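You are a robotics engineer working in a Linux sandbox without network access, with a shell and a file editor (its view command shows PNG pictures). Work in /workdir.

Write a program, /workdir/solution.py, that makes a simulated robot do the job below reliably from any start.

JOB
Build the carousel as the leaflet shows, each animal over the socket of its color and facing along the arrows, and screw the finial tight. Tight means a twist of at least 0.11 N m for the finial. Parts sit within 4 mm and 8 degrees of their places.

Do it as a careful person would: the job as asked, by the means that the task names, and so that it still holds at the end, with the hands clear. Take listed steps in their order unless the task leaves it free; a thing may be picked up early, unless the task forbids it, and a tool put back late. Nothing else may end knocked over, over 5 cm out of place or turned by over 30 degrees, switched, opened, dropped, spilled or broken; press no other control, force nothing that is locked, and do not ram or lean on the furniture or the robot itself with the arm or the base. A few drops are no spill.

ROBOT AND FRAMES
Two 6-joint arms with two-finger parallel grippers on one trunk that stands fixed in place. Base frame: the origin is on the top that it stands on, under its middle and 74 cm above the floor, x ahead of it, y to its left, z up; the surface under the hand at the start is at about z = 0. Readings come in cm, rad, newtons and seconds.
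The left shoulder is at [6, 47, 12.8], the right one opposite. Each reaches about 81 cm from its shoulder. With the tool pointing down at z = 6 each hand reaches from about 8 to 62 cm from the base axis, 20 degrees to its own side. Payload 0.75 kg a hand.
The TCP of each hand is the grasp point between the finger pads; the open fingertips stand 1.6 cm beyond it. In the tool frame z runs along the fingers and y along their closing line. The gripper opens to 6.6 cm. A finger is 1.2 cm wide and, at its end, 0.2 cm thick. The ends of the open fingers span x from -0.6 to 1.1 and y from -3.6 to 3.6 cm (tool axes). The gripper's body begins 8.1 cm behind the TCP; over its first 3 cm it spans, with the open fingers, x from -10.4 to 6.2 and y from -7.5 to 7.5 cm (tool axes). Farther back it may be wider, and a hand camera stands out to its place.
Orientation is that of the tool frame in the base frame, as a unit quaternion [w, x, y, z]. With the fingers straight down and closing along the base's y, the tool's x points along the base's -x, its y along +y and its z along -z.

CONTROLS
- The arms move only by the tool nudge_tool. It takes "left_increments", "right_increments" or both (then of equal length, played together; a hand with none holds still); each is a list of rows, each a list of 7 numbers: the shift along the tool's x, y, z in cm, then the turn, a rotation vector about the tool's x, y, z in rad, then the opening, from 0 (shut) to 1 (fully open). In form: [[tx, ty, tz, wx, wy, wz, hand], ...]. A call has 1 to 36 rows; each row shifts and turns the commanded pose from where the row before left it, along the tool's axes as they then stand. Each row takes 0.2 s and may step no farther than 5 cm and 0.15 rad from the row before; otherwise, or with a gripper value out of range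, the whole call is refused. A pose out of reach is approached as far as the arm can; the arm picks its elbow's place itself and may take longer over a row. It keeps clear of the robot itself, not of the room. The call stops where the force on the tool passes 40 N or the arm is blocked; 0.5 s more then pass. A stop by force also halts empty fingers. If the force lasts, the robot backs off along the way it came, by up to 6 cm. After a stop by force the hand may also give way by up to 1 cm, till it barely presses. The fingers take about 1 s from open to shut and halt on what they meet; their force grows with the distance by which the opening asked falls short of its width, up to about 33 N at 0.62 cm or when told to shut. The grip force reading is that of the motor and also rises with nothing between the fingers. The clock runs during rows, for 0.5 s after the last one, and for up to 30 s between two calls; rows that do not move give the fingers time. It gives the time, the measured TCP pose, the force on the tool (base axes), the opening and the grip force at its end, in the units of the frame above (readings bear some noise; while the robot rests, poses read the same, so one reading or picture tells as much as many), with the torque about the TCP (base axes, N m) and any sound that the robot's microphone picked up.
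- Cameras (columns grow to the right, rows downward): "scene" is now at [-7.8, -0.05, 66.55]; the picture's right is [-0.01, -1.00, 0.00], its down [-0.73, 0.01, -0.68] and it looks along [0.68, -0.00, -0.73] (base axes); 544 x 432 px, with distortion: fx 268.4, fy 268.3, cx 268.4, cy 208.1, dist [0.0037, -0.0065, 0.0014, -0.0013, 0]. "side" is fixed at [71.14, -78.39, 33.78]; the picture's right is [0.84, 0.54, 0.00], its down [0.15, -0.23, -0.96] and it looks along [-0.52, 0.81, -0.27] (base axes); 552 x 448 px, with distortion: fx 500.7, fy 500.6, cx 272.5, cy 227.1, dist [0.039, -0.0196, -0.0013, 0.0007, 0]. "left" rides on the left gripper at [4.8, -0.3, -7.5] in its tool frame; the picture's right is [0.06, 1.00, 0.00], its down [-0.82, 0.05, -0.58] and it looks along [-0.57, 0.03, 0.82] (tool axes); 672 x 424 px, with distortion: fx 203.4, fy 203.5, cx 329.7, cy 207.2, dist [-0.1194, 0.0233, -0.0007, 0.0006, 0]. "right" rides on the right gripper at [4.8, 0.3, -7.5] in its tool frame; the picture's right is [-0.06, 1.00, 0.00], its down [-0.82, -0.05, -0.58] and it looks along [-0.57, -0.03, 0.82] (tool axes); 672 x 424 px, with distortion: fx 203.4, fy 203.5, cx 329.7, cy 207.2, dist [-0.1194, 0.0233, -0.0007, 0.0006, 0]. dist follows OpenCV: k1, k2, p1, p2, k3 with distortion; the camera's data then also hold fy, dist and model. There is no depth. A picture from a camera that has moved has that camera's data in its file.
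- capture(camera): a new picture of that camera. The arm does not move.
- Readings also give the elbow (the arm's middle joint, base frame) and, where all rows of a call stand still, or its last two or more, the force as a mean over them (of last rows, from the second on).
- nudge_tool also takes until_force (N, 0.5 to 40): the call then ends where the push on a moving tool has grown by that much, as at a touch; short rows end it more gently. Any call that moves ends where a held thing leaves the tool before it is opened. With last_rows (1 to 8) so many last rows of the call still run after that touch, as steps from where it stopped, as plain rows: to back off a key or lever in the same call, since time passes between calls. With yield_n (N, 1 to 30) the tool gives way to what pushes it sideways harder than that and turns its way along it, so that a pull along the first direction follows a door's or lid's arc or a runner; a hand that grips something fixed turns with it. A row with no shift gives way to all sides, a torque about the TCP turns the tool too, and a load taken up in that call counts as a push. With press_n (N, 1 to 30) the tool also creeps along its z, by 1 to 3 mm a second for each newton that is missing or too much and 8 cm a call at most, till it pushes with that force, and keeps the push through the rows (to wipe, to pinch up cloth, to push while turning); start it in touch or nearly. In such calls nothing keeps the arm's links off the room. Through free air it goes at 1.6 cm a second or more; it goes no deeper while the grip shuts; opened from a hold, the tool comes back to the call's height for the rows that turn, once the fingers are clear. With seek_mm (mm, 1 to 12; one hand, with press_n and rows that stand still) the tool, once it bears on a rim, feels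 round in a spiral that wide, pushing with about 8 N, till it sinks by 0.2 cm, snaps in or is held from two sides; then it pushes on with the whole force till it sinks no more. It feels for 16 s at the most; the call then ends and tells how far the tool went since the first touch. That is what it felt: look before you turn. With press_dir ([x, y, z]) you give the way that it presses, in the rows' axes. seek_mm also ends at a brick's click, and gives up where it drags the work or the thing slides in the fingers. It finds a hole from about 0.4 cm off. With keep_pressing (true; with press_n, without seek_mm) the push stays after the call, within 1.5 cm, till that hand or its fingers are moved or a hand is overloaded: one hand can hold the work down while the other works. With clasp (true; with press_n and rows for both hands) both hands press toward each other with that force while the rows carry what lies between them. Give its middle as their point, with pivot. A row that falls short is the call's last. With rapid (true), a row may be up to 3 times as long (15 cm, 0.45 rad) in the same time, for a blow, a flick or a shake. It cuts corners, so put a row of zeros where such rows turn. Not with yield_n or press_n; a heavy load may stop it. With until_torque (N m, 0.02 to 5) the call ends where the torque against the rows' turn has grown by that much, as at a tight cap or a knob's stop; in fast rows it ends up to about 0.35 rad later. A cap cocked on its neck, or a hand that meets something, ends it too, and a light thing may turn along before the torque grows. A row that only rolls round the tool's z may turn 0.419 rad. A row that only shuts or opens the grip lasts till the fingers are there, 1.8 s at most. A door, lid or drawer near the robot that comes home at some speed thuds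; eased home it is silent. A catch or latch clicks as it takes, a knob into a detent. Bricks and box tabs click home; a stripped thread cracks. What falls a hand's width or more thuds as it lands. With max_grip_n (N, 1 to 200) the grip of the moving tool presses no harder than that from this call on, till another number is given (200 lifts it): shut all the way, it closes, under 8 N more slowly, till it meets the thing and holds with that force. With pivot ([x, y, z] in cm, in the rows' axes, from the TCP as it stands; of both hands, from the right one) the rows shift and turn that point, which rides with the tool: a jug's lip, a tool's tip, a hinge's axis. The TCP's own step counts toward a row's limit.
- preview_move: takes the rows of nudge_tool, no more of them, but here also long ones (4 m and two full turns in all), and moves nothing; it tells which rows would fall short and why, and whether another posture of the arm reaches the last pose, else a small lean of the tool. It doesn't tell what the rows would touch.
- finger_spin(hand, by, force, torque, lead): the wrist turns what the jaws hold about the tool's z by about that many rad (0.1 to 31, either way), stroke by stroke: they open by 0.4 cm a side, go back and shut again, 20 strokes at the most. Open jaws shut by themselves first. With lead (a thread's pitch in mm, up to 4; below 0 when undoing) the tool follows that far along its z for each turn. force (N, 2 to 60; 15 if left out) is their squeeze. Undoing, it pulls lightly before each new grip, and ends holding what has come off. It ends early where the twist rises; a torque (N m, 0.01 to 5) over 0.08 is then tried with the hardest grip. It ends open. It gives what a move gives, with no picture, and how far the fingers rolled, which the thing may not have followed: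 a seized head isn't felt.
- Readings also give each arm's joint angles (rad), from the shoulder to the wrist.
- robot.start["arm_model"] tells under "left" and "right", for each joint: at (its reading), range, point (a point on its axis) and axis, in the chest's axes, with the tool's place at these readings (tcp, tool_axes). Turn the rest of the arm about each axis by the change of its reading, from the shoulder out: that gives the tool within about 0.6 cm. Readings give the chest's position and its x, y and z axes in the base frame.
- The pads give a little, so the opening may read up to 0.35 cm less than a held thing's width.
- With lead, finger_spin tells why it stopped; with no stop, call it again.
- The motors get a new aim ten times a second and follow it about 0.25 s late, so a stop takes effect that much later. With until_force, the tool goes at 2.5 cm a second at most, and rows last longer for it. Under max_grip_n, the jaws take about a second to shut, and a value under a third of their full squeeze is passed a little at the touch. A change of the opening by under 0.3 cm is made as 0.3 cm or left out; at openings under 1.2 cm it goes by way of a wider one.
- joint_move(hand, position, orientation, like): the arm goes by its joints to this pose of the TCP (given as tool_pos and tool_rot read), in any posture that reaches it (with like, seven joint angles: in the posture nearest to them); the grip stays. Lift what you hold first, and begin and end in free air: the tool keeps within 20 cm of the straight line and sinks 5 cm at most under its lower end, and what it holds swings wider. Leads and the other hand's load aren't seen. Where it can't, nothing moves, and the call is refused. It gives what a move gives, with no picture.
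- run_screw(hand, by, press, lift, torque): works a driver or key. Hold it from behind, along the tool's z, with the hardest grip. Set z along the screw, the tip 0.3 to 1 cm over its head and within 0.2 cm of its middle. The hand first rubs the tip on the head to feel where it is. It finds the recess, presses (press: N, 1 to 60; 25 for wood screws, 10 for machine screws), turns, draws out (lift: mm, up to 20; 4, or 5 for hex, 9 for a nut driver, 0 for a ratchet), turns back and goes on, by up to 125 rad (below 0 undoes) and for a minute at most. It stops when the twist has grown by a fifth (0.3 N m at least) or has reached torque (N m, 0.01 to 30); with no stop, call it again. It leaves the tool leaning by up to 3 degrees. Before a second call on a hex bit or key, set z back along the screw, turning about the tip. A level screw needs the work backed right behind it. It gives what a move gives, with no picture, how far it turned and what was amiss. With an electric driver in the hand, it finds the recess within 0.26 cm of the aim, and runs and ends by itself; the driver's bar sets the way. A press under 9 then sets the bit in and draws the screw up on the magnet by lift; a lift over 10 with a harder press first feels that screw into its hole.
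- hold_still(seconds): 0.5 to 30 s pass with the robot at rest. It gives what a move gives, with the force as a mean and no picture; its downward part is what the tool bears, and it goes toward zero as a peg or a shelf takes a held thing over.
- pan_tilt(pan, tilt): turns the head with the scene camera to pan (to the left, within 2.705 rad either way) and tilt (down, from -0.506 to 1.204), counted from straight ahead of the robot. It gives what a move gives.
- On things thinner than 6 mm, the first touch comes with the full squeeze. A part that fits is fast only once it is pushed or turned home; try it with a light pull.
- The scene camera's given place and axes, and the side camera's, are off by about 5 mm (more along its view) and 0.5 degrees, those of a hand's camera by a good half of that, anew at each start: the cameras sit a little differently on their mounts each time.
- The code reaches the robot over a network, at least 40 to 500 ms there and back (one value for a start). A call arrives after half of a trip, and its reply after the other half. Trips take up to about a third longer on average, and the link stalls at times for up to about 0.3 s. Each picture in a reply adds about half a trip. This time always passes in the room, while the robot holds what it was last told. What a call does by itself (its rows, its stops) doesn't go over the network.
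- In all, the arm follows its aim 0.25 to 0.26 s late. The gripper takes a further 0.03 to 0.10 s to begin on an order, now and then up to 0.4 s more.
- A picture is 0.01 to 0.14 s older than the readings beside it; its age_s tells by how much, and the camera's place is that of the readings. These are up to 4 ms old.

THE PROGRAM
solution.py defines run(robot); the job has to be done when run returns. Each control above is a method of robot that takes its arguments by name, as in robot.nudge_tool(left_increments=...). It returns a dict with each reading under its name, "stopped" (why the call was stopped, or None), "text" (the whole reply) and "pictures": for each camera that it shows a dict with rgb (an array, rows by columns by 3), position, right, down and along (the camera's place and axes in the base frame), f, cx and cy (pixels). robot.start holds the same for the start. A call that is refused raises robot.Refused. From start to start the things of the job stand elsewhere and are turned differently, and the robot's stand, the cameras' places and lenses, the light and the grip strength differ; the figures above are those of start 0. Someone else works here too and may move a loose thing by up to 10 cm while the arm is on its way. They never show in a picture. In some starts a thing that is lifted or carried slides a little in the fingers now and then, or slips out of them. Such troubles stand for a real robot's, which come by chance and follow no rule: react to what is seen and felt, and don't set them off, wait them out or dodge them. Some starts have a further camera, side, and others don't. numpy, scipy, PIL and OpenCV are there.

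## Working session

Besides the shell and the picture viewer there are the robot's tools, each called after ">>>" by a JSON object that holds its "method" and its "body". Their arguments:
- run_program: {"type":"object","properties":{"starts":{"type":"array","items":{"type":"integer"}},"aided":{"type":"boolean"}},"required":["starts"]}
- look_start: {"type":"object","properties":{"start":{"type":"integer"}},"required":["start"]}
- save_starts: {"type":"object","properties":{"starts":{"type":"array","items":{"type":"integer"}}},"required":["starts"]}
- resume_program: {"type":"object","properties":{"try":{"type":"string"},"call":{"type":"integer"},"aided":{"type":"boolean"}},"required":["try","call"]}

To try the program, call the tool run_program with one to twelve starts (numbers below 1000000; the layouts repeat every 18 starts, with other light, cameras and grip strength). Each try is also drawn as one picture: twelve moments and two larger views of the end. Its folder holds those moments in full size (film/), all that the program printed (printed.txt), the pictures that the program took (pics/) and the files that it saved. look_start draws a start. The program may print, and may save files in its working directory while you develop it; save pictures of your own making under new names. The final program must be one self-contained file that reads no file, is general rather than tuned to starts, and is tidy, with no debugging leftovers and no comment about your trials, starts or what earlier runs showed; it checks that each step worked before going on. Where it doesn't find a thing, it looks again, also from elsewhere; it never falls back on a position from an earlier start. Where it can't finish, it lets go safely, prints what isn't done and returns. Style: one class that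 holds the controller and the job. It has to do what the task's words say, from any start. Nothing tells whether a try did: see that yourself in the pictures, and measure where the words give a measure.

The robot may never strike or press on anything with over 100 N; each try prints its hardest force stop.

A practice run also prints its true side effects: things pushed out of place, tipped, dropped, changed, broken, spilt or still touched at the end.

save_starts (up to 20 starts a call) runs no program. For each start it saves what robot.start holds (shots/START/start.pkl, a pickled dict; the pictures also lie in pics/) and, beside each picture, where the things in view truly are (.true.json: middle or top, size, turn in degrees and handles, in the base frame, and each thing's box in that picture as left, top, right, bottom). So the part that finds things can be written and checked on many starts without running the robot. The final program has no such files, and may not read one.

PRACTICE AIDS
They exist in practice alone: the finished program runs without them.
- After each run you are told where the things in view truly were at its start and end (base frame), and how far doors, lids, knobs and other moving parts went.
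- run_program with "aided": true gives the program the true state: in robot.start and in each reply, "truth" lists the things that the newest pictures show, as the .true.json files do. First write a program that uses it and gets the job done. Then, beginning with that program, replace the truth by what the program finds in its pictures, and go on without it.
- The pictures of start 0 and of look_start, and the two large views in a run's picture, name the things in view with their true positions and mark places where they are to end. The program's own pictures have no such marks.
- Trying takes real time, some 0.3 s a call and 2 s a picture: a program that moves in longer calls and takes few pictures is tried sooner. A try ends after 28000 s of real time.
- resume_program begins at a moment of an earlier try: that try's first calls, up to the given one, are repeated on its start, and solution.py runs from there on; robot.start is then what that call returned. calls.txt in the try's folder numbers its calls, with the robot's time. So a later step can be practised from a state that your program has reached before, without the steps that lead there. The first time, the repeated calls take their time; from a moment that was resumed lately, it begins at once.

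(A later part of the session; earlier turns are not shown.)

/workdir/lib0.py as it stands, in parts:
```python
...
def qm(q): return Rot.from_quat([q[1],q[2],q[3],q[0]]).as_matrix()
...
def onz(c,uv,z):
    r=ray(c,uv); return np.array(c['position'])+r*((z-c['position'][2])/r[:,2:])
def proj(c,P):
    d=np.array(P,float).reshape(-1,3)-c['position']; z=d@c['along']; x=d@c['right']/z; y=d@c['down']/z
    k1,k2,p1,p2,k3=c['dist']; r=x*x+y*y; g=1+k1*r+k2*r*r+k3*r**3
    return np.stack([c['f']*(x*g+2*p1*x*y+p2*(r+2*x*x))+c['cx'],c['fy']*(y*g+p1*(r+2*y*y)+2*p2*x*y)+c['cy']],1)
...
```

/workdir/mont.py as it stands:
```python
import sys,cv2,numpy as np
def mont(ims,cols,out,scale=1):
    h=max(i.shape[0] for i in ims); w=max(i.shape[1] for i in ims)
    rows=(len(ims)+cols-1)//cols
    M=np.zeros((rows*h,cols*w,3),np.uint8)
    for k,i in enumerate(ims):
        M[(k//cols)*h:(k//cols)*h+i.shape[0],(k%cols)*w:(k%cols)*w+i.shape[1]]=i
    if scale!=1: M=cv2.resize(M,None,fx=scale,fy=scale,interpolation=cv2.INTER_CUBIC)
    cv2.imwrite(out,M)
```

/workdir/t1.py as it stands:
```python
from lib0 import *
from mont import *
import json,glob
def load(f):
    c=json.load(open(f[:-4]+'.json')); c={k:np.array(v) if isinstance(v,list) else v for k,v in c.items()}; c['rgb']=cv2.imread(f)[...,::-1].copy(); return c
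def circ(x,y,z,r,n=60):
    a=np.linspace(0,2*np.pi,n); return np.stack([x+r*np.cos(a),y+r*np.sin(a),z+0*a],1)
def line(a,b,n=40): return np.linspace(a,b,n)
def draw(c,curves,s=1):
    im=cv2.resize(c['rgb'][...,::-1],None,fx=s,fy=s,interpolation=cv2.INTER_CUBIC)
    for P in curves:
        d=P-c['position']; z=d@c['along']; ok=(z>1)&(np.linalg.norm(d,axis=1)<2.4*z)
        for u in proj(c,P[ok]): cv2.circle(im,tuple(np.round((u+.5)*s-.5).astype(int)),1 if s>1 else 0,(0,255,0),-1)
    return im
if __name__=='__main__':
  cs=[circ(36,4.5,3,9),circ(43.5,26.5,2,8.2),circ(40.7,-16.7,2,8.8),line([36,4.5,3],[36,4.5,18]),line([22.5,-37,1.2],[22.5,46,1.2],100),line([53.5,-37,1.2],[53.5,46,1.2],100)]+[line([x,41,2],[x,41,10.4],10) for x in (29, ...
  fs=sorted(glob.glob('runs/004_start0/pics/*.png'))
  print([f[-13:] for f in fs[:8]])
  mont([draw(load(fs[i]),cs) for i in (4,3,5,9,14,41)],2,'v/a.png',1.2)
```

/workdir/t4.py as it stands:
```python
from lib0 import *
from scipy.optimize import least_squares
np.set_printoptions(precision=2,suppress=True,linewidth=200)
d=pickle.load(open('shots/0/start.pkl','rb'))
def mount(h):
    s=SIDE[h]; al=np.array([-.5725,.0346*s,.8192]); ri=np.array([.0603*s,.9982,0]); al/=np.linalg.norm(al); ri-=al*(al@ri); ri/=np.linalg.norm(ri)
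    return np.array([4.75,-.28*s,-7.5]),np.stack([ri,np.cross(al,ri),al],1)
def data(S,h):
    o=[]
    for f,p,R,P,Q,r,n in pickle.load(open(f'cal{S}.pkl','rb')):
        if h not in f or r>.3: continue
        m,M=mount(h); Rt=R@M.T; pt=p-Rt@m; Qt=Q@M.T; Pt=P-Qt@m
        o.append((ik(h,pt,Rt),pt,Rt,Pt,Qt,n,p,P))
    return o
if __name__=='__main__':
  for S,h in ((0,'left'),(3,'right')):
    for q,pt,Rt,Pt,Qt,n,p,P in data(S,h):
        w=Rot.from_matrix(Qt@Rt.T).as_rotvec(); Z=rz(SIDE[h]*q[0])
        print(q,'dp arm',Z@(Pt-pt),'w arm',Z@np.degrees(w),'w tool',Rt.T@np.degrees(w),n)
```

View /workdir/v/a.png

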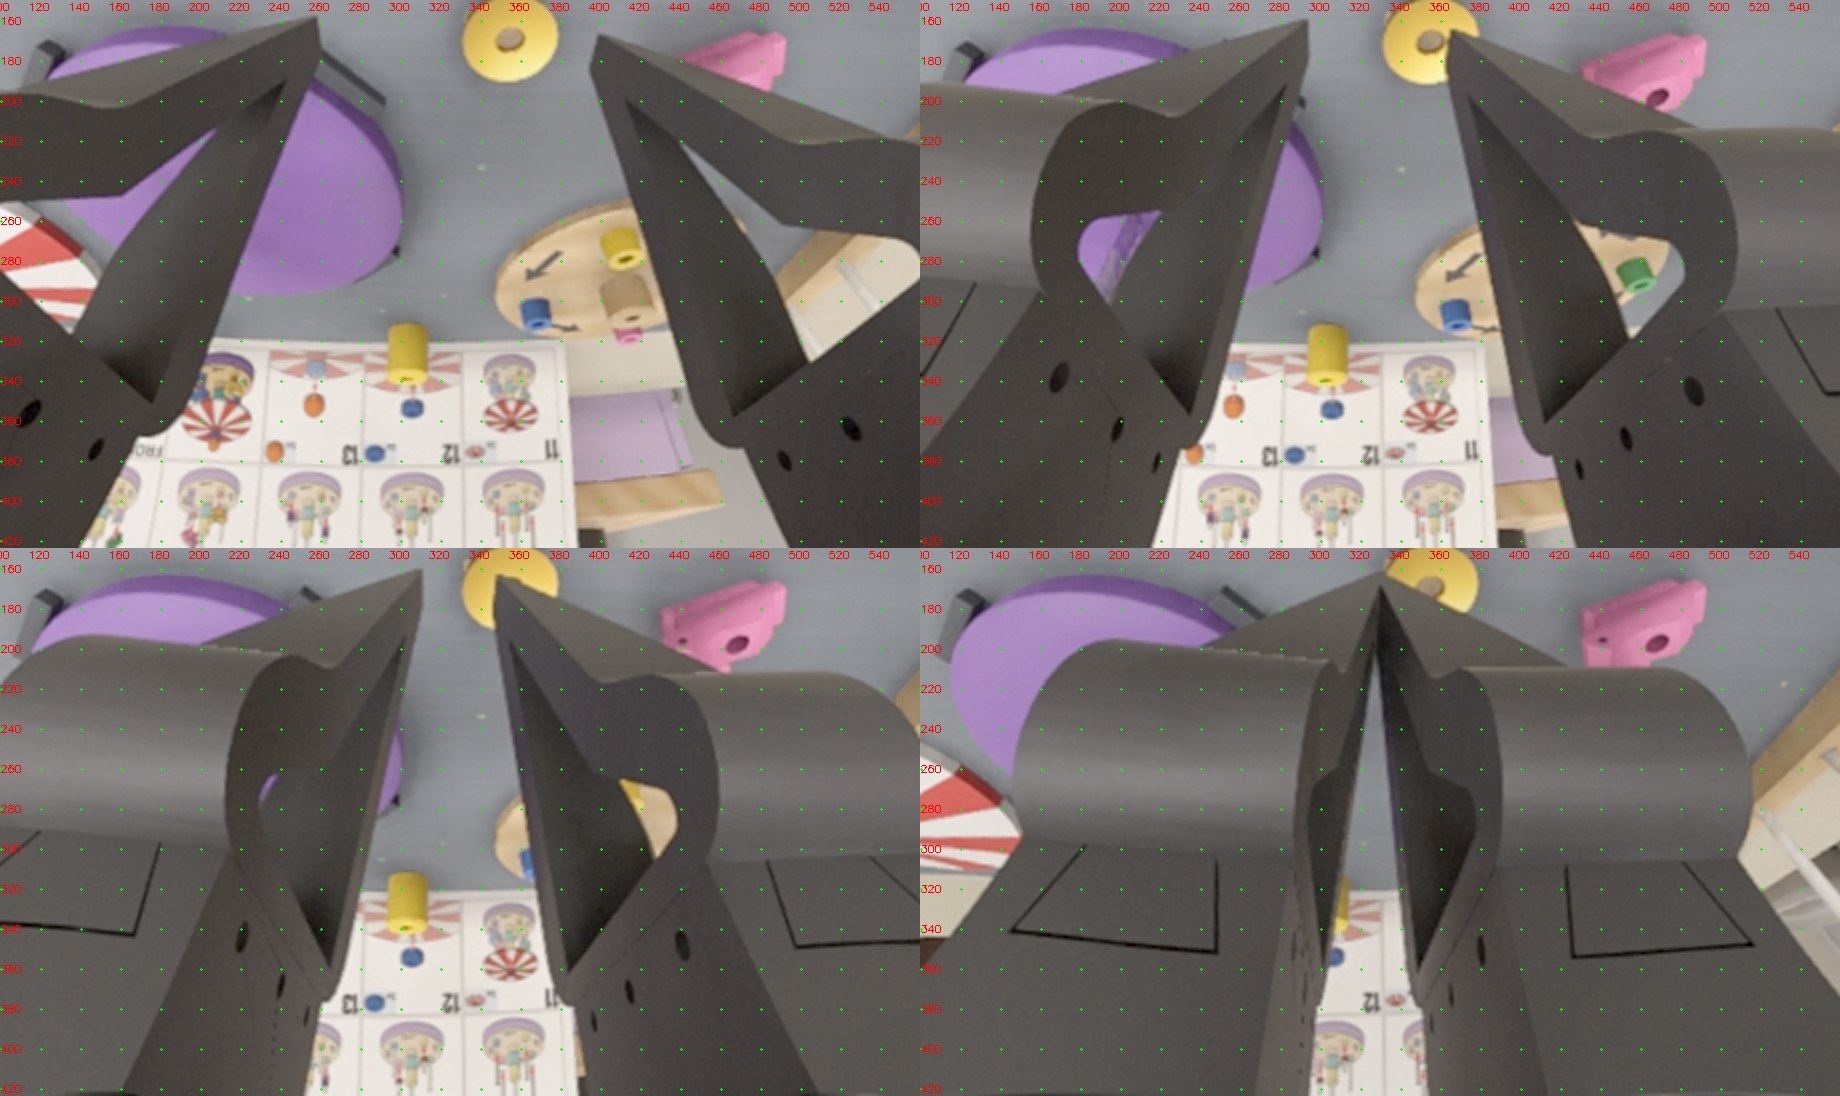

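View /workdir/v/b.png

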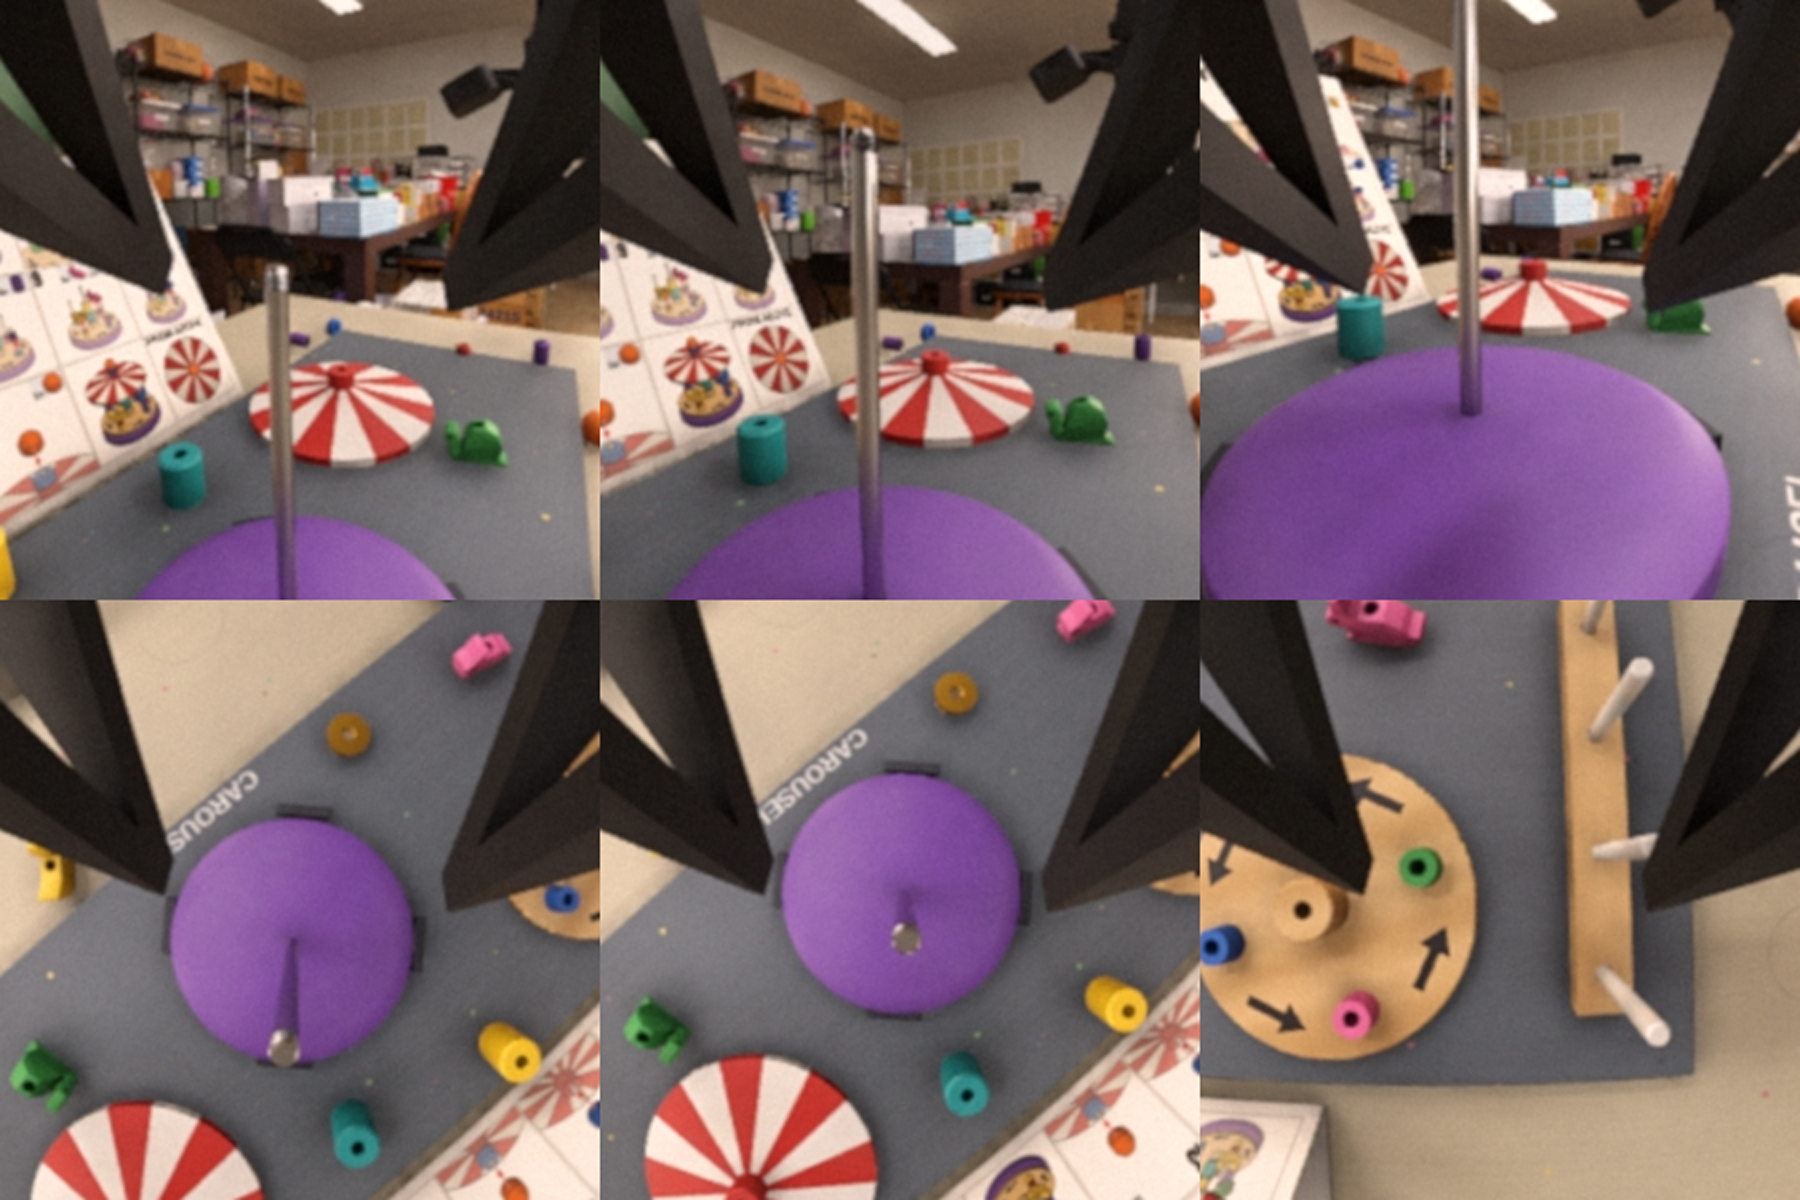

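```bash
cd /workdir; cat > t6.py <<'E'
from t4 import *
from t1 import load
def P(s): return [list(l['pictures'].values())[0] for l in pickle.load(open(f'runs/006_start{s}/log.pkl','rb'))[1:] if l.get('pictures')]
if __name__=='__main__':
    A=P(13); c=dict(A[8]); m,M=mount('left'); c.update(position=m,right=M[:,0],down=M[:,1],along=M[:,2])
    pts={'A':[(258.5,158),(293.5,159.5),(311,160.5)],'B':[(260,175),(294,177),(311,179)],'C':[(187,362),(240,370),(266,372)],'D':[(160,203),(231,208),(266,209)],'E':[(243,189),(283,192),(303,194)],'F':[(176,351),(235.5,356),(265.5,358.5)],
    'hole':[(147.5,374),(198.5,364),(219,380)][1:2]*0+[(115,356),(169,338),(220,346)][:0]+[None,(169,338),(220,346)],'Kin':[None,(156,268),(212,272),(287,275)],'Kbot':[None,(163,296),(216,299),(289,303)],'Ktop':[None,(200,200),(245,203),(303,205)],
    'rA':[(398,166.5),(365,164),(348,163)],'rB':[(395,184),(364,182),(346.5,181)],'rC':[(457,368),(408,373),(381,375)],'rD':[(492,221),(432,217),(401,216)],'rKout':[None,None,(568,275),(517,275)],'rKin':[None,(509,272),(459.5,273),(391,274)]}
    W=[6.61,3.3,1.71,0]
    for n,u in pts.items():
        s=1 if n[0]=='r' else -1
        f=lambda x: np.concatenate([proj(c,x+[0,s*w/2,0])[0]-p for p,w in zip(u,W) if p is not None])
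        r=least_squares(f,[0,0,0.]); print(n,r.x,np.abs(r.fun).max().round(1))
    # mast top
    cal=pickle.load(open('cal0.pkl','rb')); ims=[]
    for f,p,R,Pp,Q,r,n in cal:
        c=load(f); c.update(position=Pp,right=Q[:,0],down=Q[:,1],along=Q[:,2])
        X=np.array([34.5,4.5,18.]); d=X-Pp; u=proj(c,X)[0]
        if d@Q[:,2]>5 and 30<u[0]<640 and 30<u[1]<390 and np.linalg.norm(d)<24 and -d[2]/np.linalg.norm(d)<.9 and c['rgb'][int(u[1]),int(u[0])].max()>70:
            a=cv2.resize(c['rgb'][int(u[1])-30:int(u[1])+30,int(u[0])-30:int(u[0])+30,::-1],None,fx=5,fy=5,interpolation=cv2.INTER_CUBIC)
            for z in (16,17,18,19,20):
                for v in proj(c,[[34.5+.4*np.cos(t),4.5+.4*np.sin(t),z] for t in np.linspace(0,6.28,14)]): cv2.circle(a,tuple(((v-u.astype(int)+30.5)*5).astype(int)),1,(0,0,255) if z==18 else (0,255,0),-1)
            ims.append(a)
    from mont import mont
    mont(ims[:5],5,'v/a.png')
E
python3 t6.py
```

```text
A [ 1.12 -0.08  1.39] 0.2
B [ 0.3  -0.05  1.2 ] 0.9
C [-2.47 -0.88 -5.8 ] 1.6
D [ 2.21 -0.6  -4.05] 0.9
E [ 0.49 -0.24 -0.51] 1.1
F [-1.37 -0.73 -5.78] 1.0
hole [ 1.51 -0.81 -6.46] 1.0
Kin [ 2.73 -0.67 -6.07] 2.6
Kbot [ 2.37 -0.65 -6.22] 3.4
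Ktop [ 2.97 -0.6  -4.93] 2.1
rA [ 1.01 -0.03  1.6 ] 0.3
rB [0.12 0.01 1.46] 1.0
rC [-2.37  0.84 -5.82] 1.6
rD [ 2.    0.69 -3.79] 0.8
rKout [ 2.77  2.35 -6.04] 0.3
rKin [ 2.81  0.58 -6.02] 2.1
```

View /workdir/v/a.png

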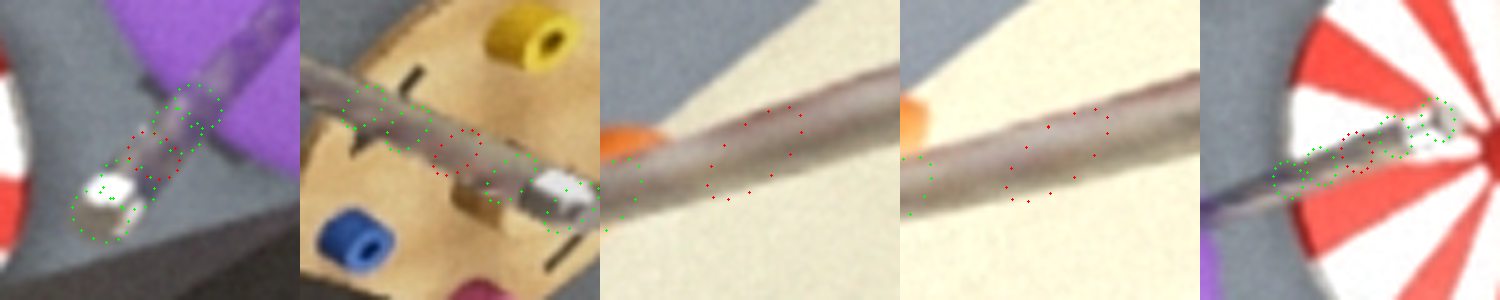

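```bash
cd /workdir
cat > t7.py <<'E'
from t6 import *
from mont import mont
def face(c,o,ex,ez,s=60,W=4,H=(-1.5,4.5)):
    u,v=np.meshgrid(np.arange(-W,W,1/s),np.arange(H[1],H[0],-1/s))
    uv=proj(c,o+u[...,None]*ex+v[...,None]*ez).reshape(*u.shape,2).astype(np.float32)
    a=cv2.remap(c['rgb'][...,::-1].copy(),uv[...,0],uv[...,1],cv2.INTER_CUBIC); a=(255*(a/255.)**.7).astype(np.uint8)
    for x in np.arange(-W,W,.5):
        for z in np.arange(-1,4.5,.5): cv2.circle(a,(int((x+W)*s),int((H[1]-z)*s)),2 if x%1==0 and z%1==0 else 1,(0,0,255) if x==0 or z==0 else (255,255,255),-1)
    return a
def two(c,a,b,z,flip=1):
    A,B=onz(c,[a,b],z); ex=(B-A)/np.linalg.norm(B-A); return (A+B)/2,ex,flip*np.cross([0,0,1],ex)
def px(x,y): return (671-(190+x/1.5),423-(150+y/1.5))
ims=[]
c=P(7)[1]; ims.append(face(c,*two(c,px(163,176),px(254,200),1.6,1)))
c=P(13)[1]; ims.append(face(c,*two(c,px(1113-900,216),px(1182-900,231),1.6,1)))
c=P(2)[1]; ims.append(face(c,*two(c,px(258,585-375),px(176,589-375),1.6,-1)))
ims=[face(c,o,ex,-ez) for c,(o,ex,ez) in ((P(7)[1],two(P(7)[1],px(163,176),px(254,200),1.6)),(P(13)[1],two(P(13)[1],px(213,216),px(282,231),1.6)),(c,two(c,px(258,210),px(176,214),1.6,-1)))]
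c=P(8)[2]; o,ex,_=two(c,px(1540-1350,588-375),px(1636-1350,568-375),1.2); ims.append(face(c,o,ex,np.array([0,0,1.])))
c=P(2)[4]; o=onz(c,[px(1096-900,560-375)],0)[0]; d=o-c['position']; d[2]=0; d/=np.linalg.norm(d); ims.append(face(c,o+d*.7,np.cross(d,[0,0,1]),np.array([0,0,1.])))
c=P(8)[8]
L=pickle.load(open('runs/005_start0/log.pkl','rb')); ix=[i for i,l in enumerate(L) if i and l.get('pictures')]
g=[]
for k in (1,2,4):
    c=list(L[ix[k if k<4 else 6]]['pictures'].values())[0] if k!=1 else list(L[ix[0]]['pictures'].values())[0]
    l=[x for x in L[:ix[k if k<4 else 6]] if 'left_tool_pos' in x][-1]; p=np.array(l['left_tool_pos']); R=qm(l['left_tool_rot'])
    if k==2: continue
    u,v=np.meshgrid(np.arange(-14,10,.05),np.arange(-22,2,.05)); ax=R[:,0] if k==1 else R[:,1]
    uv=proj(c,p+u[...,None]*ax+v[...,None]*R[:,2]).reshape(*u.shape,2).astype(np.float32)
    a=(255*(cv2.remap(c['rgb'][...,::-1].copy(),uv[...,0],uv[...,1],cv2.INTER_CUBIC)/255.)**.5).astype(np.uint8)
    for x in range(-14,10,2):
        for z in range(-22,2,2): cv2.circle(a,(int((x+14)*20),int((z+22)*20)),2,(0,0,255) if x==0 or z==0 else (0,255,0),-1)
    g.append(a)
mont(ims+g,4,'v/a.png')
E
python3 t7.py
```

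```text
(no output)
```

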